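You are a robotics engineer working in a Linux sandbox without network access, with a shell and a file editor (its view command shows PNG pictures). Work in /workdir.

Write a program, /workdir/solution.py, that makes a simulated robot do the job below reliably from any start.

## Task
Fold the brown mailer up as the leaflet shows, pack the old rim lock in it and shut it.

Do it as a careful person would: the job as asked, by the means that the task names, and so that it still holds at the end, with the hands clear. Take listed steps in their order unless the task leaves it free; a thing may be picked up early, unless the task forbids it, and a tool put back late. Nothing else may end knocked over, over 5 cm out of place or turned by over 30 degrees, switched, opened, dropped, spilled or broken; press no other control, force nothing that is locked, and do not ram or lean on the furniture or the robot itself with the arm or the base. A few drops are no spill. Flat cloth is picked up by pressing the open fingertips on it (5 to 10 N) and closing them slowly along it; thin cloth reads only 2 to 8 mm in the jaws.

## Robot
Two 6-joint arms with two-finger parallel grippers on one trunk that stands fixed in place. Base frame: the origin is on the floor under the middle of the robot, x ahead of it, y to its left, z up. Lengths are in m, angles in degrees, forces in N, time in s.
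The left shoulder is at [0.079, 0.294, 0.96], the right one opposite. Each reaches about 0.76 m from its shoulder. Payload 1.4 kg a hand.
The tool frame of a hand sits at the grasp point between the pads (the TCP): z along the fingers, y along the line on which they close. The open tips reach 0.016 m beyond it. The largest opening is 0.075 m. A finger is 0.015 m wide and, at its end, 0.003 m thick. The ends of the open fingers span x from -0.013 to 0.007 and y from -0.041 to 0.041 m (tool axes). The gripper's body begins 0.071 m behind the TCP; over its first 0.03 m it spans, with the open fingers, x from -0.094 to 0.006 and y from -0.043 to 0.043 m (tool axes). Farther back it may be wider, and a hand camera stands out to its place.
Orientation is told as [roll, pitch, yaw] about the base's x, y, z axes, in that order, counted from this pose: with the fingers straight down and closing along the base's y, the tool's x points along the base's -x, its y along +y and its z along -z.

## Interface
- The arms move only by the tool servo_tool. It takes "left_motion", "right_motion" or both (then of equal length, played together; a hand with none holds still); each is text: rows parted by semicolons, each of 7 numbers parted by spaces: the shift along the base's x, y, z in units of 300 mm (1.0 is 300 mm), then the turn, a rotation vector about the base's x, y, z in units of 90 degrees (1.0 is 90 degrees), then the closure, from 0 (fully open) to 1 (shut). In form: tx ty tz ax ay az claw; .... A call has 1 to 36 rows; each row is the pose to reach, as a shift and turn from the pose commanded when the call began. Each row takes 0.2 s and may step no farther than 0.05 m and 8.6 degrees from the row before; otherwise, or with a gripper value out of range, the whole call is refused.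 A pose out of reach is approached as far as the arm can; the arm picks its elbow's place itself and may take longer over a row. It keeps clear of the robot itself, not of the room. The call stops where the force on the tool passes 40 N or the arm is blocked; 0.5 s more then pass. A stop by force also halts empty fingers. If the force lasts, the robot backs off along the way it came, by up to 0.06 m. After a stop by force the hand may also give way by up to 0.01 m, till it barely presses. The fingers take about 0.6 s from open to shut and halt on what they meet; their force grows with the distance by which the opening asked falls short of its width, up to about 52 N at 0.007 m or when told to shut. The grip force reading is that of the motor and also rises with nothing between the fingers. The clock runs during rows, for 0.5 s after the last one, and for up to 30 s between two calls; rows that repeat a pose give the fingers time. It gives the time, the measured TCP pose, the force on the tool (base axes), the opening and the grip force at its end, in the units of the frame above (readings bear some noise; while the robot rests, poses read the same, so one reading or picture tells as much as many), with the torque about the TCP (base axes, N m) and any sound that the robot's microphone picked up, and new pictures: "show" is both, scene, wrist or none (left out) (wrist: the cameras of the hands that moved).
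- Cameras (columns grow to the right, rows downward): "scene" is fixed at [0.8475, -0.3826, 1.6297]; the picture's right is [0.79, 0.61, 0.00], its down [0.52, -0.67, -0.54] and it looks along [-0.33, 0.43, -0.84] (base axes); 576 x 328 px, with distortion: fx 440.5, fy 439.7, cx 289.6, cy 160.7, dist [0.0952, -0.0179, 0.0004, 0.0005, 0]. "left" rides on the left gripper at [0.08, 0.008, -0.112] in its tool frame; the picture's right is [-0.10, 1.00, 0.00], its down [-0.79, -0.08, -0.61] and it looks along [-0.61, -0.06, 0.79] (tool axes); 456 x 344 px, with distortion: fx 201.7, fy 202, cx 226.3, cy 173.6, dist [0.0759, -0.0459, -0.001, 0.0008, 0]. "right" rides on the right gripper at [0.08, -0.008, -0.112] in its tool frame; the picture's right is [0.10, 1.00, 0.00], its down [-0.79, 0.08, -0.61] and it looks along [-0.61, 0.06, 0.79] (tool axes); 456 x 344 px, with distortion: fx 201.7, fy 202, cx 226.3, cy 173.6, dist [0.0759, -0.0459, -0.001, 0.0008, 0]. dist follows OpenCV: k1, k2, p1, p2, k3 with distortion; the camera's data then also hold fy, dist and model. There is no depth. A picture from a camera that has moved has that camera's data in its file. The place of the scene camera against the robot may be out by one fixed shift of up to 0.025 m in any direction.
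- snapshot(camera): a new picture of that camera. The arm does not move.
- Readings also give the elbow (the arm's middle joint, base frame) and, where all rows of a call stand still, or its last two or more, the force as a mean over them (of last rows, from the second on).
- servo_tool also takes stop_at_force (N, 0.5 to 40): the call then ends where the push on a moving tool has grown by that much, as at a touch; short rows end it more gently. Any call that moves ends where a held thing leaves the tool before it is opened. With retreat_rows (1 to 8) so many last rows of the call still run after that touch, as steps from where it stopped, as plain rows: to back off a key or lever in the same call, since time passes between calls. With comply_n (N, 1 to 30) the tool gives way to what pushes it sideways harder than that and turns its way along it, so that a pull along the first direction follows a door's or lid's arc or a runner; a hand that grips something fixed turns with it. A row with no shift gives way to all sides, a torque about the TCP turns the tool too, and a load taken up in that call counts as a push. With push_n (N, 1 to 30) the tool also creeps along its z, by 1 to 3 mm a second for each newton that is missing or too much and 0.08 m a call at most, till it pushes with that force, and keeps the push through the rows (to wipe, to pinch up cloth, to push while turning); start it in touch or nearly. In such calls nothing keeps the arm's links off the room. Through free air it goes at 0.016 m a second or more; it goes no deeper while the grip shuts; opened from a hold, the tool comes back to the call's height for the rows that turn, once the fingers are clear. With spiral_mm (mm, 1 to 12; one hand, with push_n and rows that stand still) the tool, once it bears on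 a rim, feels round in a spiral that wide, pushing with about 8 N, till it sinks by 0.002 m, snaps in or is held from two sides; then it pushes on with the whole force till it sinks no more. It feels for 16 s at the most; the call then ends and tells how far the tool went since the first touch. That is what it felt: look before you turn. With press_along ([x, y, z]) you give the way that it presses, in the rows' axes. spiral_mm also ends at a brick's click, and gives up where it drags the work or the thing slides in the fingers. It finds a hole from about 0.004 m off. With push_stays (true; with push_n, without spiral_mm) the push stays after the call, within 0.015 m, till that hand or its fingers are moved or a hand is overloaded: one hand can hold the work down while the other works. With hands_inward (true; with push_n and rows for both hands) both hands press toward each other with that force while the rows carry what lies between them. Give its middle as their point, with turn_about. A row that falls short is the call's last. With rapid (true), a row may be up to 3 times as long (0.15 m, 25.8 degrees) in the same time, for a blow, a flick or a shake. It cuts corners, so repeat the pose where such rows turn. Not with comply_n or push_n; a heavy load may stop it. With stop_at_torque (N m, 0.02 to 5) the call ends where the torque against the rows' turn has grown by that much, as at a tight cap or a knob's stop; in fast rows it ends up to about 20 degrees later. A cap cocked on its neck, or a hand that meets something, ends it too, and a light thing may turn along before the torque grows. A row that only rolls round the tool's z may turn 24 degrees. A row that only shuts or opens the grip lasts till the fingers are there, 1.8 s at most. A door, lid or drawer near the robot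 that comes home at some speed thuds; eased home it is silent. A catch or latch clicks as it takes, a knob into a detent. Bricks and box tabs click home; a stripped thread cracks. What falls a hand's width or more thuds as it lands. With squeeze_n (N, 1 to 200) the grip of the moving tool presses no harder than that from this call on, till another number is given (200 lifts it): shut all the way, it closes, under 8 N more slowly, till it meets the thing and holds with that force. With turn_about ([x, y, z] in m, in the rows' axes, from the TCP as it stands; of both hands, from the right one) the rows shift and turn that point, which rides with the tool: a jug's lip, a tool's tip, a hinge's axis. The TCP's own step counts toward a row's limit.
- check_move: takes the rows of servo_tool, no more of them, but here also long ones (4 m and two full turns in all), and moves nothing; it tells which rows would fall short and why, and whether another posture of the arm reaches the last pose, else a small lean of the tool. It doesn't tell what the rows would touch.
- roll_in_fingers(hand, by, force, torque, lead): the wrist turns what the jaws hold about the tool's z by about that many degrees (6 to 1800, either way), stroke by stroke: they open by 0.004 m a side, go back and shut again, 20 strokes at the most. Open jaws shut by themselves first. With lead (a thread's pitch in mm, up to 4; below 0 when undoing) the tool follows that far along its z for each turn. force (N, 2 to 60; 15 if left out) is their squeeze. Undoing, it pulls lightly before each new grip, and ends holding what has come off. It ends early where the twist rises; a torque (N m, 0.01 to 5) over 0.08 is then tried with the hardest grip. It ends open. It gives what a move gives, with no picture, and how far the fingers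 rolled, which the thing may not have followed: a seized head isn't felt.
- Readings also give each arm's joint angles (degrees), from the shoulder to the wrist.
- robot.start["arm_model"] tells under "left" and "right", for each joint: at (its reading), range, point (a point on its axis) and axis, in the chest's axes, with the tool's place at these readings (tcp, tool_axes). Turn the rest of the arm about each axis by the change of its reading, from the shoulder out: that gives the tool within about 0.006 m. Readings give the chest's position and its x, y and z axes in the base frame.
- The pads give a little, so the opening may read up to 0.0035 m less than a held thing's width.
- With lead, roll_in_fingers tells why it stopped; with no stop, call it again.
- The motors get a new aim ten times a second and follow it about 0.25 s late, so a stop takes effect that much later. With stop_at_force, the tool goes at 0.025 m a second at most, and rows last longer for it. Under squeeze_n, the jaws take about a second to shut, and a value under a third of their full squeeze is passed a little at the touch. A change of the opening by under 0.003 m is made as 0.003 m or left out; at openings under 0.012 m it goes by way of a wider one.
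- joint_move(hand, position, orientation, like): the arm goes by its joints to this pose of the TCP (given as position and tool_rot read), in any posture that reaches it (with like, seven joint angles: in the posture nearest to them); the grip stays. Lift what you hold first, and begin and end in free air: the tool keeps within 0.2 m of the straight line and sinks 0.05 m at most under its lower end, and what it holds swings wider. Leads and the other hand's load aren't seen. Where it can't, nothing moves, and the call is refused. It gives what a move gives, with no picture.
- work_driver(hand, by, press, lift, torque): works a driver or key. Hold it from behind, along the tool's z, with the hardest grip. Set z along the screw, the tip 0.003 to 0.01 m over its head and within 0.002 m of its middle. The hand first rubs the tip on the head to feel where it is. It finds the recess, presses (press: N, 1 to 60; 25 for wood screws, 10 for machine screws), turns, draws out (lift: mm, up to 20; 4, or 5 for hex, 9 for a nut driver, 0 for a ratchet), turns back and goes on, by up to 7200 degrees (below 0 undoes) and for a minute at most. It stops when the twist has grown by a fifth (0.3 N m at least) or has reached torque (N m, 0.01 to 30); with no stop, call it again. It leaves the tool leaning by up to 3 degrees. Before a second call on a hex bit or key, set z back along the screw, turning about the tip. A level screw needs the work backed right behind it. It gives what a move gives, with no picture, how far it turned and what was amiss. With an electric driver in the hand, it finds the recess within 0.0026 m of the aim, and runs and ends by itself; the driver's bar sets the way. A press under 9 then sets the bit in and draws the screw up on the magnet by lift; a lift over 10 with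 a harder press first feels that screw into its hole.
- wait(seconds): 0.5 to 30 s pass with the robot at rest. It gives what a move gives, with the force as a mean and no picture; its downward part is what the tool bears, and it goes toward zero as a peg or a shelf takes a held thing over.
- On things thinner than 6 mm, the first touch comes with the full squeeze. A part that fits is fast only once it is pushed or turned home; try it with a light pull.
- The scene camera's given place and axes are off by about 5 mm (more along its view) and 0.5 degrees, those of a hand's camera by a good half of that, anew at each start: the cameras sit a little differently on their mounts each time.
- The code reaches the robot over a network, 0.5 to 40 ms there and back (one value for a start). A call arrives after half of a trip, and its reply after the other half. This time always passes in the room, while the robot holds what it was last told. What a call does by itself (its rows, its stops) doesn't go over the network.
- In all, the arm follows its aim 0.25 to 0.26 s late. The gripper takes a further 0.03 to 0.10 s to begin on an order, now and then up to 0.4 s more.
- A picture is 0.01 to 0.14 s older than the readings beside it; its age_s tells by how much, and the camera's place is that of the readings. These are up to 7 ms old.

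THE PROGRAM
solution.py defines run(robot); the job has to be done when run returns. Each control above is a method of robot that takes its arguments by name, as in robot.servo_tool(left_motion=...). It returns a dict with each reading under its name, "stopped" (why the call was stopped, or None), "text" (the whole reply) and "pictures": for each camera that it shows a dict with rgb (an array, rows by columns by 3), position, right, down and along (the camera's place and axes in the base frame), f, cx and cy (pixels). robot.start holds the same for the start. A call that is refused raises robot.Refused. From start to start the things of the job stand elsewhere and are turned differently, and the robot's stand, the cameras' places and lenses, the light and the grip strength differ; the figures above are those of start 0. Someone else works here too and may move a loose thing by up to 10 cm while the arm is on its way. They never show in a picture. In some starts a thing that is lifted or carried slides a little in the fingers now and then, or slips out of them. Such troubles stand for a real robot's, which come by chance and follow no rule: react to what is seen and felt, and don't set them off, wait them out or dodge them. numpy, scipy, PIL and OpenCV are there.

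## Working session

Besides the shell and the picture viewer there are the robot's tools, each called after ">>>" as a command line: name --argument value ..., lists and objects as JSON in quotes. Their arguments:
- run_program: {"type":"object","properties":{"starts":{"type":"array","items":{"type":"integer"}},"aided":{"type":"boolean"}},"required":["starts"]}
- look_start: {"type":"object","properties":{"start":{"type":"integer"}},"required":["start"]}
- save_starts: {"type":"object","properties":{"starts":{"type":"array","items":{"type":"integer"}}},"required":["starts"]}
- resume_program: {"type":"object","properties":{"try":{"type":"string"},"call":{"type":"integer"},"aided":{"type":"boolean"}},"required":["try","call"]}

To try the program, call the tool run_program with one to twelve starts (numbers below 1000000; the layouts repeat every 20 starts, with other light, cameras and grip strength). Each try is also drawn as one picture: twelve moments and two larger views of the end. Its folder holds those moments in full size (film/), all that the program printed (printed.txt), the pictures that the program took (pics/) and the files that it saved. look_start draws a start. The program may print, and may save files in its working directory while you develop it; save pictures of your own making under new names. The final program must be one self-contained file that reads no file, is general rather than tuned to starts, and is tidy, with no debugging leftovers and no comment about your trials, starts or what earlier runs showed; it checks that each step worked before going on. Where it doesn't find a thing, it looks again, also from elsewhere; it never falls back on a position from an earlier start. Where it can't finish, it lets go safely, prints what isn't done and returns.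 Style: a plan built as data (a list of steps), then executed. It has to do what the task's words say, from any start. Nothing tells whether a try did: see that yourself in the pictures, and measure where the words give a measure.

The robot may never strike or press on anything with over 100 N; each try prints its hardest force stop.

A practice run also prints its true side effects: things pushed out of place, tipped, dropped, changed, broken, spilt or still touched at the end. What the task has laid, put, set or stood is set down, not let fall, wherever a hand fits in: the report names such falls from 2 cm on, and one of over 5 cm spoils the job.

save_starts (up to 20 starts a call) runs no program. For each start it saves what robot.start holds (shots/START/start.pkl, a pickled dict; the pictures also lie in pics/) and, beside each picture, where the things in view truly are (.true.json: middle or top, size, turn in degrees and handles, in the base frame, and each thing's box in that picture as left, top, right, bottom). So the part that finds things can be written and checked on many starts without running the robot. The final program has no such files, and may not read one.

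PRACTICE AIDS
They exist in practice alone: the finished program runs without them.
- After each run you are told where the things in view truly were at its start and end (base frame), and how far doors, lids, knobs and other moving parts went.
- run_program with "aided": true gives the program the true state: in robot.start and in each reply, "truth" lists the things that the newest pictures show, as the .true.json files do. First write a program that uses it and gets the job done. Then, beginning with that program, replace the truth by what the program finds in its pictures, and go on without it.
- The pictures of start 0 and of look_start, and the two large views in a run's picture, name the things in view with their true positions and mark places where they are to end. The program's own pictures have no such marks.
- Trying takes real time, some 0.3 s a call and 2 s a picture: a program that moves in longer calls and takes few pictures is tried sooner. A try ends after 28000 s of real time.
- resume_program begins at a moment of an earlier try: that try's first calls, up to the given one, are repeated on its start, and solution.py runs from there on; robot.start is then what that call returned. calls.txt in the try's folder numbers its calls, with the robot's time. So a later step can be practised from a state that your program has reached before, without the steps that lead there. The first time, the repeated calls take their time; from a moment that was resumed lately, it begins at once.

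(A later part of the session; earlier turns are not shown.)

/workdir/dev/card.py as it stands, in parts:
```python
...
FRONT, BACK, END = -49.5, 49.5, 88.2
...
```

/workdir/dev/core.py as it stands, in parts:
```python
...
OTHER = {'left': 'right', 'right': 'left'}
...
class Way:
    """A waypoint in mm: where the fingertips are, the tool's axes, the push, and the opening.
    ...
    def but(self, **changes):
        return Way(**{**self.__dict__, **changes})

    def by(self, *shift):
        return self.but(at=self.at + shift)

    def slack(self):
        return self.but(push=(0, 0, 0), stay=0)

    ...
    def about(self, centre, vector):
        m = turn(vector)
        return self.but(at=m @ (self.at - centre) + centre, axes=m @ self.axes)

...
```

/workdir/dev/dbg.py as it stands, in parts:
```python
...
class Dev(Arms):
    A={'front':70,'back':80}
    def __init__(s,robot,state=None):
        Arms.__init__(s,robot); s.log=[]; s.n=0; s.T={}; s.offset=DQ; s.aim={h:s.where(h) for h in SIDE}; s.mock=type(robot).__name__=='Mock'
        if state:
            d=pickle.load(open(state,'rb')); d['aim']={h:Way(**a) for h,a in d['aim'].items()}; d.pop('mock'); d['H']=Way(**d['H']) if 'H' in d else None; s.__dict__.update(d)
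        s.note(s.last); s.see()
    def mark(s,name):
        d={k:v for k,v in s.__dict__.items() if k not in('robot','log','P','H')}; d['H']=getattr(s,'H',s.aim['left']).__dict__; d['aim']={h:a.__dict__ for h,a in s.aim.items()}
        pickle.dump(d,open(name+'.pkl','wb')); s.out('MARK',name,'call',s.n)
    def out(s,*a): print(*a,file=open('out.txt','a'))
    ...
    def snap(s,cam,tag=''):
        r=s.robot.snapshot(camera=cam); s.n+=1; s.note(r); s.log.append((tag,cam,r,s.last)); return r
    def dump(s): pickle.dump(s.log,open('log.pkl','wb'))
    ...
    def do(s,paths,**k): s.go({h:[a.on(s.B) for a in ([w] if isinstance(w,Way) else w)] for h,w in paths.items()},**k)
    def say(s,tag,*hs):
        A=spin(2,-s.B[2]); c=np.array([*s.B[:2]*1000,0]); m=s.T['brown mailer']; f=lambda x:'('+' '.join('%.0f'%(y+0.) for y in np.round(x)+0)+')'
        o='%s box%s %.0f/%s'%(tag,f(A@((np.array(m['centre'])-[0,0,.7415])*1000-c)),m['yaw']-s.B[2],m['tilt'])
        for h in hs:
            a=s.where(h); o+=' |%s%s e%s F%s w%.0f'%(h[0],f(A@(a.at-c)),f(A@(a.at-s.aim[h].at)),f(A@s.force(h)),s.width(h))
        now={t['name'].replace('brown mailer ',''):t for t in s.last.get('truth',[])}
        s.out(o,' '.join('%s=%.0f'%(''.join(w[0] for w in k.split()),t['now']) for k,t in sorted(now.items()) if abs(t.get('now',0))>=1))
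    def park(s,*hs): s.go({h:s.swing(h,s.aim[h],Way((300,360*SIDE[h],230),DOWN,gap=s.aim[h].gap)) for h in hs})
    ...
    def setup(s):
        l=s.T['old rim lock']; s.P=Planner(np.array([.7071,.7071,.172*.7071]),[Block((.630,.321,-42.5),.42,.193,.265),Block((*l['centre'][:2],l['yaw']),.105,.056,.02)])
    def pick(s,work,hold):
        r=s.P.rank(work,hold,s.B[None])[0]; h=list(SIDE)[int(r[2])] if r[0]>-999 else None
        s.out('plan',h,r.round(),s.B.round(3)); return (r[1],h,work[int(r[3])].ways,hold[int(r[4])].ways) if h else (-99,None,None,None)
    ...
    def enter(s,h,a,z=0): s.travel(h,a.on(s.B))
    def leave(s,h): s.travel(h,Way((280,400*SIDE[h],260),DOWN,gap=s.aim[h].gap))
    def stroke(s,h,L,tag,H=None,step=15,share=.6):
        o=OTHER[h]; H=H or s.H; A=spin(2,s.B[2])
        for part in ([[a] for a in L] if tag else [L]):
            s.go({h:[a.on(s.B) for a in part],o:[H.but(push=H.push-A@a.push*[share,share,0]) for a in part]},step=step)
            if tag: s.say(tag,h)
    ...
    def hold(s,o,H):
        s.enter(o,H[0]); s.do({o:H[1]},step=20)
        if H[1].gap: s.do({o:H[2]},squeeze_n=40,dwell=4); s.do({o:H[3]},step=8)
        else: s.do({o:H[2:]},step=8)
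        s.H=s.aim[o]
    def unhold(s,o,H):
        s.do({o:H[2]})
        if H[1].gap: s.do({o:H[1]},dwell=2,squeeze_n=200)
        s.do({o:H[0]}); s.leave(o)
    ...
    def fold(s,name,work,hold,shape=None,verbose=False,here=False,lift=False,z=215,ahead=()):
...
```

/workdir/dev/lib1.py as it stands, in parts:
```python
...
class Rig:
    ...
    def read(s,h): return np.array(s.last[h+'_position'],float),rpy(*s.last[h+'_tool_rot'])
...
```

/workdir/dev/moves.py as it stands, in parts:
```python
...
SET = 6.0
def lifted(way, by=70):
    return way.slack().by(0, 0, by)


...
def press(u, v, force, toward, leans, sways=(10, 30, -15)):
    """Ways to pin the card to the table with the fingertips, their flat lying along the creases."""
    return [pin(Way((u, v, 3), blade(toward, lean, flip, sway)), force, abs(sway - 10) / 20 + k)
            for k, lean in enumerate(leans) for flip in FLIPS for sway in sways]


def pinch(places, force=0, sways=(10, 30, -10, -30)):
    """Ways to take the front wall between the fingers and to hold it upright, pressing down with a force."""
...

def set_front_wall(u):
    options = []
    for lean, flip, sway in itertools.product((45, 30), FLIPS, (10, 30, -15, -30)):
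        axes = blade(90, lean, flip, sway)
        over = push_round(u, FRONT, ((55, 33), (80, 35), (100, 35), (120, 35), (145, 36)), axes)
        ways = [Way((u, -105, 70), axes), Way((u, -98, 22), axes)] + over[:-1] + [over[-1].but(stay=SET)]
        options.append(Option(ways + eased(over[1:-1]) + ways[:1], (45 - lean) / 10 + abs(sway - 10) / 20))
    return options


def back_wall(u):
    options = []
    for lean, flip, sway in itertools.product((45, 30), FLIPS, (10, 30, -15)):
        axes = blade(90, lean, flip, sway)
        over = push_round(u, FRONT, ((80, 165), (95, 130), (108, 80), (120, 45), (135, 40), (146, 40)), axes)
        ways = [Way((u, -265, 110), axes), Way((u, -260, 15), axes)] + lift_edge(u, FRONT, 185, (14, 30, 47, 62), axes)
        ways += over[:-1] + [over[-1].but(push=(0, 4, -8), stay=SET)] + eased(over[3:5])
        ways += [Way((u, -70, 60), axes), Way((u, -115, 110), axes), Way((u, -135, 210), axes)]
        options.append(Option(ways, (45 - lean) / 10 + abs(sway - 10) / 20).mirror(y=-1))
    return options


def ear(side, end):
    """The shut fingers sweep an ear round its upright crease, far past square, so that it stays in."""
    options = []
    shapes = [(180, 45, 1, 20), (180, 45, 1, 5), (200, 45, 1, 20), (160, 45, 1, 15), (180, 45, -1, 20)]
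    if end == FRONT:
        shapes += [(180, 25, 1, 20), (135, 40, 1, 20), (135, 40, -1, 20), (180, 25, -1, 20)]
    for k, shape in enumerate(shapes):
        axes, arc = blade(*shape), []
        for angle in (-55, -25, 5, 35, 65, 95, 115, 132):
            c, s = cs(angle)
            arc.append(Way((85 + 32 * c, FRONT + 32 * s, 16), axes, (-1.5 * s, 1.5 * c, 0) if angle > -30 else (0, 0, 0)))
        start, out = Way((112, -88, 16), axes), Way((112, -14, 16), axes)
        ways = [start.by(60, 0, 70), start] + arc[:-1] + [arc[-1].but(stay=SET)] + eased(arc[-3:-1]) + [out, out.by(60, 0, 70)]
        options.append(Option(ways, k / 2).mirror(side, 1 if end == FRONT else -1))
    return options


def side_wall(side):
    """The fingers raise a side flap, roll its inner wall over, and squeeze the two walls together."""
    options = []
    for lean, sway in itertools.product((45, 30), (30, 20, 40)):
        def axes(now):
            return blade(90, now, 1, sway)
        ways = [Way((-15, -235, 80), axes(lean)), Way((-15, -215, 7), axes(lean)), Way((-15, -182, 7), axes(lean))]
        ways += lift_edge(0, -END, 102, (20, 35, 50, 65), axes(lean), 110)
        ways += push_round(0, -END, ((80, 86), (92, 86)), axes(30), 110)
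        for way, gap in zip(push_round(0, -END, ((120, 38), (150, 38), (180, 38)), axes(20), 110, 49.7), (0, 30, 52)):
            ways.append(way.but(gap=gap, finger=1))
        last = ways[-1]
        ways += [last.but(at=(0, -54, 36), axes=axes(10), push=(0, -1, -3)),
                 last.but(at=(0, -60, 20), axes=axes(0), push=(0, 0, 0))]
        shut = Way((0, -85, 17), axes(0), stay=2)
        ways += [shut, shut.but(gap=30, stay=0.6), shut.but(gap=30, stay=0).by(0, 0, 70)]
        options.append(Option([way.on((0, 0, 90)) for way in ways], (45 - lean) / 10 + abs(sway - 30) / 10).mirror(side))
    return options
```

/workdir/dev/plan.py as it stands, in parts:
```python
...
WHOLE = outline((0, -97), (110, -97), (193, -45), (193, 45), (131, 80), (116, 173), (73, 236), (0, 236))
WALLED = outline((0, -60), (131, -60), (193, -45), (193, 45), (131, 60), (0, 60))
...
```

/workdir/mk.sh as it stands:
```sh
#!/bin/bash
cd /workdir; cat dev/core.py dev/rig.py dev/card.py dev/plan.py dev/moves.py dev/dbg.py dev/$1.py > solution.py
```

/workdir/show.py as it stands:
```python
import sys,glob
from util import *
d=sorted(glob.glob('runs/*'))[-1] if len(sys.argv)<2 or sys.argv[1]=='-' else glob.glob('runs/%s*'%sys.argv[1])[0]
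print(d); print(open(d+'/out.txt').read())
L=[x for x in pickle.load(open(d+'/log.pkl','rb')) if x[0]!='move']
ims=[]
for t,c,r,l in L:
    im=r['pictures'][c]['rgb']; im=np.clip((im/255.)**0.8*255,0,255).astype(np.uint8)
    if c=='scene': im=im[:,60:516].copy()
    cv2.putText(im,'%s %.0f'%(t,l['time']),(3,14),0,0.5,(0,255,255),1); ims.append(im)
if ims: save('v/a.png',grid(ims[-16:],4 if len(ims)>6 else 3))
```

```bash
cd /workdir; python3 show.py | grep -v "^plan [lrN]" | grep -v '^$'
```

```text
runs/040_start3
f2 held box(1 0 -1) 0/0 |r(25 -32 31) e(-5 -10 6) F(3 8 -10) w0 |l(21 14 2) e(-4 0 -1) F(1 -2 -18) w0 bw=80 fw=119 lbe=-1 rbe=-1 rfe=1
f2 free box(1 0 -1) 0/0 fw=70 tf=-1
MARK f2 call 67
plan carry left 15 [  0.428  -0.095 -86.   ]
carried box(-1 4 3) 0/3 |l(-61 -48 15) e(-1 1 0) F(-1 -1 2) w2 bw=77 fw=87 lbe=-1 rbe=-1 rfe=1 tf=-1
e0 held box(2 2 -1) 0/0 |r(62 -29 17) e(-1 -3 1) F(-1 0 -1) w0 |l(-35 -49 12) e(0 0 -3) F(0 0 -6) w2 bw=75 fw=90 lbe=-1 rbe=-1 rfe=154
e0 free box(2 2 -1) 0/0 bw=75 fw=70 rbe=-1 rfe=90 tf=-1
MARK e0 call 89
e1 held box(-1 4 -1) 0/0 |r(65 30 19) e(1 4 3) F(-2 1 -1) w0 |l(-34 -47 13) e(1 3 -2) F(0 0 -6) w2 bw=71 fw=90 lbe=-1 rbe=133 rfe=90
e1 free box(-1 4 -1) 0/0 fw=70 rbe=78 rfe=90 tf=-1
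MARK e1 call 104
e2 held box(0 4 -1) 0/0 |l(-61 -28 17) e(2 -3 1) F(0 -1 0) w0 |r(34 -47 14) e(-1 3 -1) F(0 0 -6) w2 bw=71 fw=90 lbe=-1 lfe=155 rbe=78 rfe=90
e2 free box(0 4 -1) 0/0 fw=70 rbe=78 rfe=90 tf=-1
MARK e2 call 119
e3 held box(3 3 0) -1/0 |l(-68 31 15) e(-5 5 -1) F(2 0 0) w0 |r(35 -48 13) e(0 1 -2) F(0 0 -6) w2 bw=73 fw=90 lbe=132 lfe=91 rbe=78 rfe=90
e3 free box(3 3 -1) -1/0 fw=70 rbe=78 rfe=90 tf=-1
MARK e3 call 134
lifted box(0 9 19) 0/22 |r(56 -34 51) e(1 3 0) F(0 0 -1) w2 bw=72 fw=88 lbe=77 lfe=91 rbe=78 rfe=90 tf=-1
lowered box(4 5 0) -1/0 |r(57 -48 13) e(2 2 -2) F(0 -1 -8) w2 |l(-183 -14 6) e(-1 1 -1) F(0 0 0) w0 bw=73 fw=89 lbe=77 lfe=91 liw=2 low=6 lwt=3 rbe=78 rfe=90
s1 box(6 6 -1) -2/0 |l(-180 -7 10) e(-6 -7 -7) F(3 1 1) w0 bw=72 fw=89 lbe=77 lfe=91 liw=4 low=6 lwt=5 rbe=78 rfe=90
s1 box(7 7 -1) -2/0 |l(-169 -4 37) e(-7 -4 -4) F(3 1 0) w0 bw=72 fw=89 lbe=77 lfe=91 liw=13 low=14 lwt=14 rbe=78 rfe=90
s1 box(7 7 -1) -2/0 |l(-145 1 62) e(-1 1 1) F(1 0 0) w0 bw=72 fw=89 lbe=77 lfe=91 liw=8 low=39 lwt=10 rbe=78 rfe=90
s1 box(7 7 -1) -2/0 |l(-122 1 74) e(-1 1 0) F(1 0 0) w0 bw=72 fw=89 lbe=77 lfe=91 liw=6 low=59 lwt=8 rbe=78 rfe=90
s1 box(7 6 -1) -2/0 |l(-106 0 86) e(1 0 1) F(1 0 1) w0 bw=72 fw=89 lbe=82 lfe=91 liw=6 low=72 lwt=8 rbe=78 rfe=90
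s1 box(7 6 -1) -2/0 |l(-88 -1 89) e(1 -1 1) F(0 -1 1) w0 bw=72 fw=89 lbe=87 lfe=91 liw=6 low=84 lwt=8 rbe=78 rfe=90
s1 box(7 6 -1) -2/0 |l(-71 -2 85) e(2 -2 0) F(1 -1 1) w0 bw=72 fw=89 lbe=90 lfe=91 liw=12 low=91 lwt=15 rbe=78 rfe=90
s1 box(7 6 -1) -2/0 |l(-55 -2 72) e(2 -2 0) F(0 0 -1) w30 bw=72 fw=89 lbe=94 lfe=91 liw=14 low=90 lwt=47 rbe=78 rfe=90
s1 box(7 6 -1) -2/0 |l(-48 0 53) e(2 0 0) F(-2 -1 -1) w52 bw=73 fw=89 lbe=95 lfe=91 liw=29 low=88 lwt=68 rbe=78 rfe=90
s1 box(7 6 -1) -2/0 |l(-56 0 35) e(-2 0 -1) F(-1 0 -2) w52 bw=73 fw=89 lbe=90 lfe=91 liw=70 low=88 lwt=63 rbe=78 rfe=90
s1 box(7 6 -1) -2/0 |l(-49 2 29) e(11 2 9) F(-1 0 -1) w52 bw=73 fw=89 lbe=88 lfe=91 liw=74 low=87 lwt=62 rbe=78 rfe=90
s1 box(6 6 -1) -2/0 |l(-81 3 27) e(4 3 10) F(1 1 -4) w8 bw=74 fw=89 lbe=90 lfe=90 liw=123 low=91 lwt=54 rbe=78 rfe=90
s1 held box(6 6 -1) -2/0 |l(-81 3 27) e(4 3 10) F(1 1 -4) w8 |r(58 -47 13) e(3 2 -2) F(0 -1 -8) w2 bw=74 fw=89 lbe=90 lfe=90 liw=123 low=91 lwt=54 rbe=78 rfe=90
s1 free box(5 6 -1) -1/0 bw=74 fw=70 rbe=78 rfe=90 tf=-1
MARK s1 call 163
```

```bash
cd /workdir; python3 - <<'E'
s=open('dev/moves.py').read()
s=s.replace("axes=axes(10), push=(0, -1, -3))","axes=axes(10), push=(0, -2, -3))").replace("axes=axes(0), push=(0, 0, 0))]","axes=axes(0), push=(0, -2.5, -2))]")
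open('dev/moves.py','w').write(s)
s=open('dev/dbg.py').read()
s=s.replace("if abs(t.get('now',0))>=1))","if abs(t.get('now',0))>=1 and (not s.only or any(w in k for w in s.only))))").replace("    A={'front':70","    only=()\n    A={'front':70")
open('dev/dbg.py','w').write(s)
E
cat > dev/e17.py <<'E'
def run(robot):
    g=Dev(robot,'/workdir/runs/040_start3/e3.pkl'); g.setup(); g.only=('wall',)
    S=lambda side:(side_wall(side),pinch((-35*side,-55*side),10))
    try:
        m,h,L,H=g.pick(*S(-1)); o=OTHER[h]; g.hold(o,H); g.do({o:H[3].slack().about((0,BACK,0),(-22,0,0))})
        g.enter(h,L[0]); g.do({h:L[1:3]},step=20); g.do({o:[H[3].slack().about((0,BACK,0),(-5,0,0)),H[3]]},step=8)
        g.stroke(h,L[3:-3],None,share=0); g.say('over',h); g.mark('over'); a=L[-3].but(stay=0)
        g.do({h:a.but(gap=14,push=(0,0,-3))},dwell=4); g.say('14',h)
        g.do({h:a.but(push=(0,0,-3))},dwell=4,squeeze_n=15); g.say('shut',h)
        for f in (8,14,22): g.do({h:a.but(push=(0,0,-f))},dwell=2); g.say('down%d'%f,h)
        g.snap(h); g.do({h:a.but(gap=30)},dwell=3,squeeze_n=200); g.say('open',h); g.do({h:L[-1]}); g.leave(h); g.say('left'); g.unhold(o,H); g.say('free'); g.snap('scene'); g.mark('s1')
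    except Trouble as e: g.out(e)
    finally: g.dump()
E
./mk.sh e17; python3 mock.py 3 runs/040_start3/e3.pkl
```

```text
plan left [22. 25.  0.  1. 13.] [  0.445  -0.098 -87.   ]
 t=383
```

>>> resume_program --try "040_start3" --call 134 --aided true

```text
start 3: the program ran to its end; ended at 373 s after 16 calls; force stops 0; side effects: lock mailer is still touched; lock mailer front is still touched; lock mailer left side is still touched; lock mailer left inner is still touched; picture: runs/041_start3/film.png
truly, at the start (base frame, m): brown mailer middle [0.392, -0.008, 0.741], turned -16.0 degrees; old rim lock middle [0.588, -0.172, 0.75], turned 35.0 degrees; brown mailer inside top [0.393, -0.004, 0.743], turned -16.0 degrees; brown mailer front wall middle [0.373, -0.078, 0.741], turned to 0.0 degrees (shut 90.0, open 0.0); brown mailer left back ear middle [0.31, 0.09, 0.741], turned to 0.0 degrees (shut 90.0, open 0.0); brown mailer left inner wall middle [0.232, 0.037, 0.741], turned to 0.0 degrees (shut 90.0, open 0.0); brown mailer left wall top middle [0.258, 0.03, 0.741], turned to -0.0 degrees (shut 90.0, open 0.0); brown mailer left outer wall middle [0.284, 0.023, 0.741], turned to -0.0 degrees (shut 90.0, open 0.0); brown mailer left front ear middle [0.271, -0.048, 0.741], turned to -0.0 degrees (shut 90.0, open 0.0); brown mailer right front ear middle [0.475, -0.106, 0.741], turned to -0.0 degrees (shut 90.0, open 0.0); brown mailer left lid wing middle [0.341, 0.159, 0.741], turned to 0.0 degrees (shut 90.0, open 0.0); brown mailer back wall middle [0.412, 0.063, 0.741], turned to -0.0 degrees (shut 90.0, open 0.0); brown mailer lid middle [0.432, 0.132, 0.741], turned to -0.0 degrees (shut 90.0, open 0.0); brown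 mailer right outer wall middle [0.501, -0.038, 0.741], turned to -0.0 degrees (shut 90.0, open 0.0); brown mailer right wall top middle [0.527, -0.045, 0.741], turned to 0.0 degrees (shut 90.0, open 0.0); brown mailer tuck flap middle [0.45, 0.198, 0.741], turned to -0.0 degrees (shut 90.0, open 0.0)
truly, at the end (base frame, m): brown mailer middle [0.452, -0.101, 0.742], turned -88.0 degrees; old rim lock middle [0.588, -0.172, 0.75], turned 35.0 degrees; brown mailer inside top [0.456, -0.101, 0.744], turned -88.0 degrees; brown mailer left outer wall middle [0.449, -0.013, 0.767], turned to 90.6 degrees (shut 90.0, open 0.0); brown mailer left inner wall middle [0.449, -0.021, 0.772], turned to 124.3 degrees (shut 90.0, open 0.0); brown mailer left front ear middle [0.42, -0.018, 0.766], turned to 90.1 degrees (shut 90.0, open 0.0); brown mailer left wall top middle [0.449, -0.017, 0.793], turned to 49.3 degrees (shut 90.0, open 0.0); brown mailer right front ear middle [0.426, -0.187, 0.765], turned to 90.1 degrees (shut 90.0, open 0.0); brown mailer left back ear middle [0.483, -0.015, 0.77], turned to 89.9 degrees (shut 90.0, open 0.0); brown mailer front wall middle [0.402, -0.103, 0.766], turned to 88.9 degrees (shut 90.0, open 0.0); brown mailer right outer wall middle [0.456, -0.214, 0.742], turned to 0.3 degrees (shut 90.0, open 0.0); brown mailer right back ear middle [0.49, -0.19, 0.768], turned to 77.7 degrees (shut 90.0, open 0.0); brown mailer right wall top middle [0.457, -0.241, 0.742], turned to -0.1 degrees (shut 90.0, open 0.0); brown mailer back wall middle [0.507, -0.099, 0.766], turned to 76.4 degrees (shut 90.0, open 0.0); brown mailer left lid wing middle [0.521, -0.005, 0.837], turned to 0.8 degrees (shut 90.0, open 0.0); brown mailer right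 inner wall middle [0.458, -0.268, 0.742], turned to 0.1 degrees (shut 90.0, open 0.0)
truly, parts that move: brown mailer front wall turns from 90 (shut) to 0 (open) degrees: 0 at the start, 0 to 118.8 on the way, 88.9 at the end; brown mailer left back ear turns from 90 (shut) to 0 (open) degrees: 0 at the start, -1.1 to 132.5 on the way, 89.9 at the end; brown mailer left inner wall turns from 90 (shut) to 0 (open) degrees: 0 at the start, 0 to 124.4 on the way, 124.3 at the end; brown mailer left wall top turns from 90 (shut) to 0 (open) degrees: -0 at the start, -0 to 59.7 on the way, 49.3 at the end; brown mailer left outer wall turns from 90 (shut) to 0 (open) degrees: -0 at the start, -0 to 90.6 on the way, 90.6 at the end; brown mailer left front ear turns from 90 (shut) to 0 (open) degrees: -0 at the start, -0 to 154.6 on the way, 90.1 at the end; brown mailer right front ear turns from 90 (shut) to 0 (open) degrees: -0 at the start, -0 to 153.5 on the way, 90.1 at the end; brown mailer left lid wing turns from 90 (shut) to 0 (open) degrees: 0 at the start, 0 to 0.8 on the way, 0.8 at the end
```

```bash
cd /workdir; python3 show.py | grep -v "^plan [lrN]" | grep -v '^$'
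```

```text
runs/041_start3
over box(7 6 -1) -2/0 |l(-60 2 26) e(0 2 6) F(-2 0 -4) w52 bw=73 fw=89 liw=87 low=88 lwt=60
MARK over call 143
14 box(4 5 -1) -1/0 |l(-81 1 25) e(4 1 8) F(0 1 -6) w16 bw=74 fw=89 liw=112 low=89 lwt=54
shut box(4 5 -1) -1/0 |l(-81 1 25) e(4 1 8) F(0 1 -6) w16 bw=74 fw=89 liw=112 low=90 lwt=53
down8 box(4 5 -1) -1/0 |l(-81 0 24) e(4 0 7) F(0 1 -11) w16 bw=74 fw=89 liw=113 low=90 lwt=53
down14 box(4 5 -1) -1/0 |l(-81 -1 23) e(4 -1 6) F(0 1 -17) w15 bw=75 fw=89 liw=113 low=90 lwt=53
down22 box(4 5 -1) -1/0 |l(-83 -6 2) e(2 -6 -15) F(-1 -1 -18) w14 bw=76 fw=89 liw=122 low=90 lwt=51
stopped in row 2 (left hand): the held thing left the tool; the commanded pose is now the measured one
```

```bash
cd /workdir; python3 - <<'E'
s=open('dev/moves.py').read()
s=s.replace("(135, 40), (146, 40)), axes)","(135, 40), (155, 40)), axes)").replace("push=(0, 4, -8), stay=SET)","push=(0, 5, -14), stay=2 * SET)")
s=s.replace("start, out = Way((112, -88, 16), axes)","start, out = Way((108, -100, 16), axes)").replace("for angle in (-55, -25,","for angle in (-65, -35,")
s=s.replace("shut = Way((0, -85, 17), axes(0), stay=2)","shut = Way((0, -85, 17), axes(0), (0, 0, -3), stay=2)").replace("shut.but(gap=30, stay=0.6), shut.but(gap=30, stay=0).by(0, 0, 70)","shut.slack().but(gap=30, stay=0.6), lifted(shut.but(gap=30))")
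a=s.index('def set_front_wall');b=s.index('def back_wall')
s=s[:a]+s[b:]
open('dev/moves.py','w').write(s)
E
cat > dev/e16.py <<'E'
def run(robot):
    g=Dev(robot,'/workdir/runs/038_start3/f1.pkl'); g.setup()
    E=lambda side,end:(ear(side,end),pinch((-35*side,-60*side),6))
    S=lambda side:(side_wall(side),pinch((-35*side,-55*side),10))
    try:
        g.fold('b',back_wall(30),press(30,-18,18,90,(35,)),WHOLE)
        Q=((1,FRONT),(1,BACK),(-1,FRONT),(-1,BACK))
        for k,q in enumerate(Q): g.fold('e%d'%k,*E(*q),WALLED,ahead=[E(*x) for x in Q[k+1:]]+[S(-1),S(1)])
        g.only=('wall',)
        g.fold('s1',*S(-1),WALLED,lift=True,ahead=[S(1)])
        g.fold('s2',*S(1),WALLED,lift=True)
    except Trouble as e: g.out(e,g.last['text'][:300])
    finally: g.dump()
E
./mk.sh e16; time python3 mock.py 3 runs/038_start3/f1.pkl
```

```text
plan left [-25. -21.   0.   7.   2.] [  0.351  -0.072 -42.   ]
plan carry right 10 [ 0.426 -0.022 18.   ]
plan left [24. 25.  0.  6.  0.] [ 0.426 -0.022 18.   ]
plan None [-999. -999. -999. -999. -999.] [ 0.426 -0.022 18.   ]
plan carry right 17 [  0.451  -0.122 -87.   ]
plan right [25. 25.  1.  0.  8.] [  0.451  -0.122 -87.   ]
plan right [13. 15.  1.  4.  8.] [  0.451  -0.122 -87.   ]
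plan left [24. 25.  0.  1.  4.] [  0.451  -0.122 -87.   ]
plan left [23. 25.  0.  4.  4.] [  0.451  -0.122 -87.   ]
plan left [22. 25.  0.  1. 13.] [  0.451  -0.122 -87.   ]
plan right [23. 25.  1.  0.  9.] [  0.451  -0.122 -87.   ]
 t=366
real	0m10.770s
user	0m10.294s
sys	0m0.401s
```

>>> resume_program --try "038_start3" --call 34 --aided true

```text
start 3: the program ran to its end; ended at 409 s after 127 calls; force stops 0; side effects: none; picture: runs/042_start3/film.png
truly, at the start (base frame, m): brown mailer middle [0.392, -0.008, 0.741], turned -16.0 degrees; old rim lock middle [0.588, -0.172, 0.75], turned 35.0 degrees; brown mailer inside top [0.393, -0.004, 0.743], turned -16.0 degrees; brown mailer front wall middle [0.373, -0.078, 0.741], turned to 0.0 degrees (shut 90.0, open 0.0); brown mailer left back ear middle [0.31, 0.09, 0.741], turned to 0.0 degrees (shut 90.0, open 0.0); brown mailer left inner wall middle [0.232, 0.037, 0.741], turned to 0.0 degrees (shut 90.0, open 0.0); brown mailer left wall top middle [0.258, 0.03, 0.741], turned to -0.0 degrees (shut 90.0, open 0.0); brown mailer left outer wall middle [0.284, 0.023, 0.741], turned to -0.0 degrees (shut 90.0, open 0.0); brown mailer left front ear middle [0.271, -0.048, 0.741], turned to -0.0 degrees (shut 90.0, open 0.0); brown mailer right front ear middle [0.475, -0.106, 0.741], turned to -0.0 degrees (shut 90.0, open 0.0); brown mailer left lid wing middle [0.341, 0.159, 0.741], turned to 0.0 degrees (shut 90.0, open 0.0); brown mailer back wall middle [0.412, 0.063, 0.741], turned to -0.0 degrees (shut 90.0, open 0.0); brown mailer lid middle [0.432, 0.132, 0.741], turned to -0.0 degrees (shut 90.0, open 0.0); brown mailer right outer wall middle [0.501, -0.038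, 0.741], turned to -0.0 degrees (shut 90.0, open 0.0); brown mailer right wall top middle [0.527, -0.045, 0.741], turned to 0.0 degrees (shut 90.0, open 0.0); brown mailer tuck flap middle [0.45, 0.198, 0.741], turned to -0.0 degrees (shut 90.0, open 0.0)
truly, at the end (base frame, m): brown mailer middle [0.461, -0.115, 0.741], turned -88.0 degrees; old rim lock middle [0.588, -0.172, 0.75], turned 35.0 degrees; brown mailer inside top [0.465, -0.115, 0.743], turned -88.0 degrees; brown mailer right inner wall middle [0.466, -0.278, 0.755], turned to -1.1 degrees (shut 90.0, open 0.0); brown mailer right front ear middle [0.423, -0.203, 0.771], turned to 85.8 degrees (shut 90.0, open 0.0); brown mailer right wall top middle [0.465, -0.255, 0.743], turned to 26.7 degrees (shut 90.0, open 0.0); brown mailer right outer wall middle [0.464, -0.228, 0.742], turned to 0.0 degrees (shut 90.0, open 0.0); brown mailer right lid wing middle [0.558, -0.207, 0.827], turned to 0.0 degrees (shut 90.0, open 0.0); brown mailer right back ear middle [0.516, -0.219, 0.765], turned to 18.4 degrees (shut 90.0, open 0.0); brown mailer front wall middle [0.402, -0.117, 0.763], turned to 64.6 degrees (shut 90.0, open 0.0); mailer leaflet middle [0.633, 0.319, 0.873], turned -43.0 degrees; brown mailer lid middle [0.555, -0.113, 0.826], turned to -10.7 degrees (shut 90.0, open 0.0); brown mailer tuck flap middle [0.593, -0.112, 0.883], turned to -1.0 degrees (shut 90.0, open 0.0); brown mailer back wall middle [0.52, -0.114, 0.764], turned to 67.6 degrees (shut 90.0, open 0.0)
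truly, parts that move: brown mailer front wall turns from 90 (shut) to 0 (open) degrees: 0 at the start, 0 to 92.7 on the way, 64.6 at the end; brown mailer left back ear turns from 90 (shut) to 0 (open) degrees: 0 at the start, -29.4 to 134.3 on the way, 78.4 at the end; brown mailer left inner wall turns from 90 (shut) to 0 (open) degrees: 0 at the start, 0 to 113.2 on the way, 61.6 at the end; brown mailer left wall top turns from 90 (shut) to 0 (open) degrees: -0 at the start, -0 to 66.7 on the way, 35.2 at the end; brown mailer left outer wall turns from 90 (shut) to 0 (open) degrees: -0 at the start, -0 to 90 on the way, 38.4 at the end; brown mailer left front ear turns from 90 (shut) to 0 (open) degrees: -0 at the start, -0 to 153.3 on the way, 89.4 at the end; brown mailer right front ear turns from 90 (shut) to 0 (open) degrees: -0 at the start, -0 to 146.6 on the way, 85.8 at the end; brown mailer left lid wing turns from 90 (shut) to 0 (open) degrees: 0 at the start, 0 to 0.3 on the way, 0.3 at the end
```

```bash
cd /workdir; python3 show.py | grep -v "^plan [lrN]" | grep -v '^$' | grep -v "^e[0-3] held"
```

```text
runs/042_start3
plan carry right 10 [ 0.426 -0.022 18.   ]
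carried box(0 2 5) 0/6 |r(37 -48 15) e(2 1 0) F(0 0 0) w2 bw=14 fw=83 rfe=1
b held box(-1 -2 -1) 0/0 |l(34 14 27) e(4 -1 5) F(0 -6 -16) w0 |r(27 -16 -1) e(-3 2 -4) F(0 2 -18) w0 bw=147 fw=60 lbe=-29 l=-25 rbe=-29 rfe=1 tf=-1
b free box(-1 -2 -1) 0/0 fw=60 l=-11 tf=-1
MARK b call 55
plan carry left 17 [  0.45   -0.121 -87.   ]
carried box(5 6 2) 0/2 |l(-56 -46 18) e(4 3 3) F(0 0 -2) w2 bw=82 fw=88 lbe=-14 l=-11 rbe=-14 rfe=1 tf=-1
e0 free box(-2 4 -1) 0/0 bw=81 fw=64 l=-11 rbe=-14 rfe=86 tf=-1
MARK e0 call 77
plan carry left 2 [  0.437  -0.123 -87.   ]
carried box(-4 8 -1) 1/0 |l(-60 -45 15) e(0 4 0) F(0 0 -1) w2 bw=80 fw=89 lbe=-14 l=-11 rbe=-14 rfe=86
e1 free box(-4 -7 -1) 0/0 bw=84 fw=64 l=-11 rbe=18 rfe=86 tf=-1
MARK e1 call 99
e2 free box(0 4 -1) 0/0 bw=81 fw=65 l=-11 rbe=18 rfe=86 tf=-1
MARK e2 call 114
e3 free box(1 5 -1) -1/0 bw=78 fw=65 l=-11 rbe=18 rfe=86 tf=-1
MARK e3 call 129
lifted box(1 8 19) 0/23 |r(55 -34 53) e(0 2 2) F(0 0 -1) w2 bw=78 fw=88
lowered box(6 5 0) -1/0 |r(57 -47 13) e(2 2 -2) F(0 -1 -9) w2 |l(-182 -13 7) e(0 2 0) F(0 0 0) w0 bw=78 fw=89 liw=2 low=6 lwt=3
s1 held box(7 6 -1) -1/0 |l(-81 -1 19) e(4 -1 2) F(-1 0 -3) w8 |r(58 -48 13) e(3 2 -2) F(0 -1 -8) w2 bw=79 fw=89 liw=113 low=90 lwt=67
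s1 free box(7 6 -1) -1/0 bw=80 fw=65
MARK s1 call 145
lifted box(0 7 20) 0/24 |l(-54 -35 53) e(1 2 2) F(0 0 0) w2 bw=79 fw=88 liw=62 low=39 lwt=35
lowered box(-4 5 0) 1/0 |l(-56 -48 13) e(-1 1 -2) F(0 0 -9) w2 |r(181 -16 6) e(-1 -1 -1) F(0 0 0) w0 bw=78 fw=90 liw=62 low=39 lwt=35 riw=5 row=6 rwt=6
s2 held box(-5 7 -1) 2/0 |r(85 -11 11) e(0 -11 -6) F(0 1 -2) w2 |l(-56 -48 13) e(-1 2 -2) F(0 -1 -8) w2 bw=67 fw=90 liw=61 low=39 lwt=35 riw=-1 rwt=27
s2 free box(-7 8 -1) 0/0 bw=68 fw=65 riw=-1 rwt=27
MARK s2 call 161
```

```bash
cd /workdir; cat > dev/e17.py <<'E'
def run(robot):
    g=Dev(robot,'/workdir/runs/042_start3/e3.pkl'); g.setup(); g.only=('wall',)
    S=lambda side:(side_wall(side),pinch((-35*side,-55*side),10))
    try:
        m,h,L,H=g.pick(*S(-1)); o=OTHER[h]; g.hold(o,H); g.do({o:H[3].slack().about((0,BACK,0),(-22,0,0))})
        g.enter(h,L[0]); g.do({h:L[1:3]},step=20); g.do({o:[H[3].slack().about((0,BACK,0),(-5,0,0)),H[3]]},step=8)
        g.stroke(h,L[3:-3],None,share=0); g.say('over',h); g.mark('over'); a=L[-3].but(stay=0).by(3,0,3)
        g.do({h:a.but(push=(0,0,-3))},dwell=8); g.say('shut',h)
        for f in (10,18,26,33): g.do({h:a.but(push=(0,0,-f))},dwell=15); g.say('down%d'%f,h)
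        g.snap(h); g.do({h:a.but(gap=30)},dwell=3,squeeze_n=200); g.say('open',h)
    except Trouble as e: g.out(e,g.last['text'][:300]); g.say('stop',h)
    finally: g.dump()
E
./mk.sh e17; python3 mock.py 3 runs/042_start3/e3.pkl
```

```text
plan left [22. 25.  0.  1. 13.] [  0.447  -0.115 -87.   ]
 t=375
```

>>> resume_program --try "042_start3" --call 129 --aided true

```text
start 3: the program ran to its end; ended at 371 s after 14 calls; force stops 0; side effects: lock mailer front is still touched; lock mailer left side is still touched; lock mailer left inner is still touched; picture: runs/043_start3/film.png
truly, at the start (base frame, m): brown mailer middle [0.392, -0.008, 0.741], turned -16.0 degrees; old rim lock middle [0.588, -0.172, 0.75], turned 35.0 degrees; brown mailer inside top [0.393, -0.004, 0.743], turned -16.0 degrees; brown mailer front wall middle [0.373, -0.078, 0.741], turned to 0.0 degrees (shut 90.0, open 0.0); brown mailer left back ear middle [0.31, 0.09, 0.741], turned to 0.0 degrees (shut 90.0, open 0.0); brown mailer left inner wall middle [0.232, 0.037, 0.741], turned to 0.0 degrees (shut 90.0, open 0.0); brown mailer left wall top middle [0.258, 0.03, 0.741], turned to -0.0 degrees (shut 90.0, open 0.0); brown mailer left outer wall middle [0.284, 0.023, 0.741], turned to -0.0 degrees (shut 90.0, open 0.0); brown mailer left front ear middle [0.271, -0.048, 0.741], turned to -0.0 degrees (shut 90.0, open 0.0); brown mailer right front ear middle [0.475, -0.106, 0.741], turned to -0.0 degrees (shut 90.0, open 0.0); brown mailer left lid wing middle [0.341, 0.159, 0.741], turned to 0.0 degrees (shut 90.0, open 0.0); brown mailer back wall middle [0.412, 0.063, 0.741], turned to -0.0 degrees (shut 90.0, open 0.0); brown mailer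 lid middle [0.432, 0.132, 0.741], turned to -0.0 degrees (shut 90.0, open 0.0); brown mailer right outer wall middle [0.501, -0.038, 0.741], turned to -0.0 degrees (shut 90.0, open 0.0); brown mailer right wall top middle [0.527, -0.045, 0.741], turned to 0.0 degrees (shut 90.0, open 0.0); brown mailer tuck flap middle [0.45, 0.198, 0.741], turned to -0.0 degrees (shut 90.0, open 0.0)
truly, at the end (base frame, m): brown mailer middle [0.453, -0.122, 0.742], turned -88.0 degrees; old rim lock middle [0.588, -0.172, 0.75], turned 35.0 degrees; brown mailer inside top [0.457, -0.122, 0.743], turned -88.0 degrees; brown mailer left inner wall middle [0.45, -0.04, 0.769], turned to 115.4 degrees (shut 90.0, open 0.0); brown mailer left outer wall middle [0.45, -0.034, 0.766], turned to 90.5 degrees (shut 90.0, open 0.0); brown mailer left front ear middle [0.422, -0.038, 0.764], turned to 89.8 degrees (shut 90.0, open 0.0); brown mailer left wall top middle [0.45, -0.038, 0.791], turned to 64.5 degrees (shut 90.0, open 0.0); brown mailer right front ear middle [0.427, -0.21, 0.764], turned to 85.7 degrees (shut 90.0, open 0.0); brown mailer left back ear middle [0.483, -0.036, 0.767], turned to 89.9 degrees (shut 90.0, open 0.0); brown mailer front wall middle [0.403, -0.124, 0.765], turned to 89.0 degrees (shut 90.0, open 0.0); brown mailer right outer wall middle [0.456, -0.235, 0.742], turned to 0.3 degrees (shut 90.0, open 0.0); brown mailer right wall top middle [0.457, -0.262, 0.742], turned to 0.0 degrees (shut 90.0, open 0.0); brown mailer back wall middle [0.506, -0.121, 0.765], turned to 80.4 degrees (shut 90.0, open 0.0); brown mailer right back ear middle [0.503, -0.226, 0.765], turned to 17.9 degrees (shut 90.0, open 0.0); brown mailer left lid wing middle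 [0.524, -0.026, 0.835], turned to 0.3 degrees (shut 90.0, open 0.0); brown mailer right inner wall middle [0.458, -0.288, 0.742], turned to 0.1 degrees (shut 90.0, open 0.0)
truly, parts that move: brown mailer front wall turns from 90 (shut) to 0 (open) degrees: 0 at the start, 0 to 92.7 on the way, 89 at the end; brown mailer left back ear turns from 90 (shut) to 0 (open) degrees: 0 at the start, -29.4 to 134.3 on the way, 89.9 at the end; brown mailer left inner wall turns from 90 (shut) to 0 (open) degrees: 0 at the start, 0 to 115.4 on the way, 115.4 at the end; brown mailer left wall top turns from 90 (shut) to 0 (open) degrees: -0 at the start, -0 to 65.7 on the way, 64.5 at the end; brown mailer left outer wall turns from 90 (shut) to 0 (open) degrees: -0 at the start, -0 to 90.5 on the way, 90.5 at the end; brown mailer left front ear turns from 90 (shut) to 0 (open) degrees: -0 at the start, -0 to 153.3 on the way, 89.8 at the end; brown mailer right front ear turns from 90 (shut) to 0 (open) degrees: -0 at the start, -0 to 146.6 on the way, 85.7 at the end; brown mailer left lid wing turns from 90 (shut) to 0 (open) degrees: 0 at the start, 0 to 0.3 on the way, 0.3 at the end
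```

```bash
cd /workdir; python3 show.py | grep -v "^plan [lrN]" | grep -v '^$'
```

```text
runs/043_start3
over box(8 6 -1) -2/0 |l(-67 -1 17) e(-7 -1 -3) F(-2 0 -2) w52 bw=78 fw=89 liw=99 low=89 lwt=66
MARK over call 138
shut box(7 5 -1) -1/0 |l(-81 -2 17) e(1 -2 -3) F(0 0 -2) w8 bw=80 fw=89 liw=115 low=90 lwt=65
down10 box(7 5 -1) -1/0 |l(-81 -3 15) e(1 -3 -5) F(0 0 -9) w8 bw=80 fw=89 liw=115 low=90 lwt=64
down18 box(7 5 -1) -1/0 |l(-82 -5 13) e(0 -5 -7) F(0 0 -17) w8 bw=80 fw=89 liw=115 low=90 lwt=64
down26 box(7 5 -1) -1/0 |l(-84 -8 10) e(-2 -8 -10) F(-1 0 -24) w8 bw=80 fw=89 liw=115 low=90 lwt=64
stopped in row 5 (left hand): the arm was blocked; the commanded pose is now the measured one time: 371.5
left_position: [0.4342, -0.0427, 0.7723]
left_tool_rot: [-1.7, -19.2, 4.6]
left_wrist_force: [0.5, 1.5, 3.3]
left_mean force: [-0.9, 0.45, 28.26]
left_ft_torque: [-0.23, 0.07, 0.04]
left_width: 0.0083
left_grip_force: 51.0
left_joint angles: [43.2, 56.8, 0.0, 67.7, 41.2, 102.9, 45.9]
lef
stop box(7 6 0) -1/0 |l(-80 -3 17) e(2 -3 -3) F(0 0 -33) w8 bw=80 fw=89 liw=115 low=90 lwt=64
```

```bash
cd /workdir; ls; wc -l dev/*.py; cat mk.sh; ls runs | tail -8
```

```text
avg.npy
cal3.pkl
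dev
feas.py
film.py
geo.py
k.py
mk.sh
mock.py
pics
poses.pkl
runs
shots
show.py
solution.py
start0
t1.py
t10.py
t2.py
t3.py
t4.py
t5.py
t6.py
t7.py
t8.py
t9.py
util.py
v
   10 dev/base.py
   65 dev/card.py
  240 dev/core.py
  135 dev/dbg.py
   19 dev/e1.py
   23 dev/e10.py
   26 dev/e11.py
   22 dev/e12.py
   31 dev/e13.py
   25 dev/e14.py
   11 dev/e15.py
   13 dev/e16.py
   12 dev/e17.py
   25 dev/e2.py
   18 dev/e3.py
   20 dev/e4.py
   21 dev/e5.py
   19 dev/e6.py
   37 dev/e7.py
   27 dev/e8.py
   22 dev/e9.py
   23 dev/kin.py
   57 dev/lib0.py
  154 dev/lib1.py
  126 dev/moves.py
  148 dev/plan.py
  100 dev/rig.py
 1429 total
#!/bin/bash
cd /workdir; cat dev/core.py dev/rig.py dev/card.py dev/plan.py dev/moves.py dev/dbg.py dev/$1.py > solution.py
036_start3
037_start3
038_start3
039_start3
040_start3
041_start3
042_start3
043_start3
```

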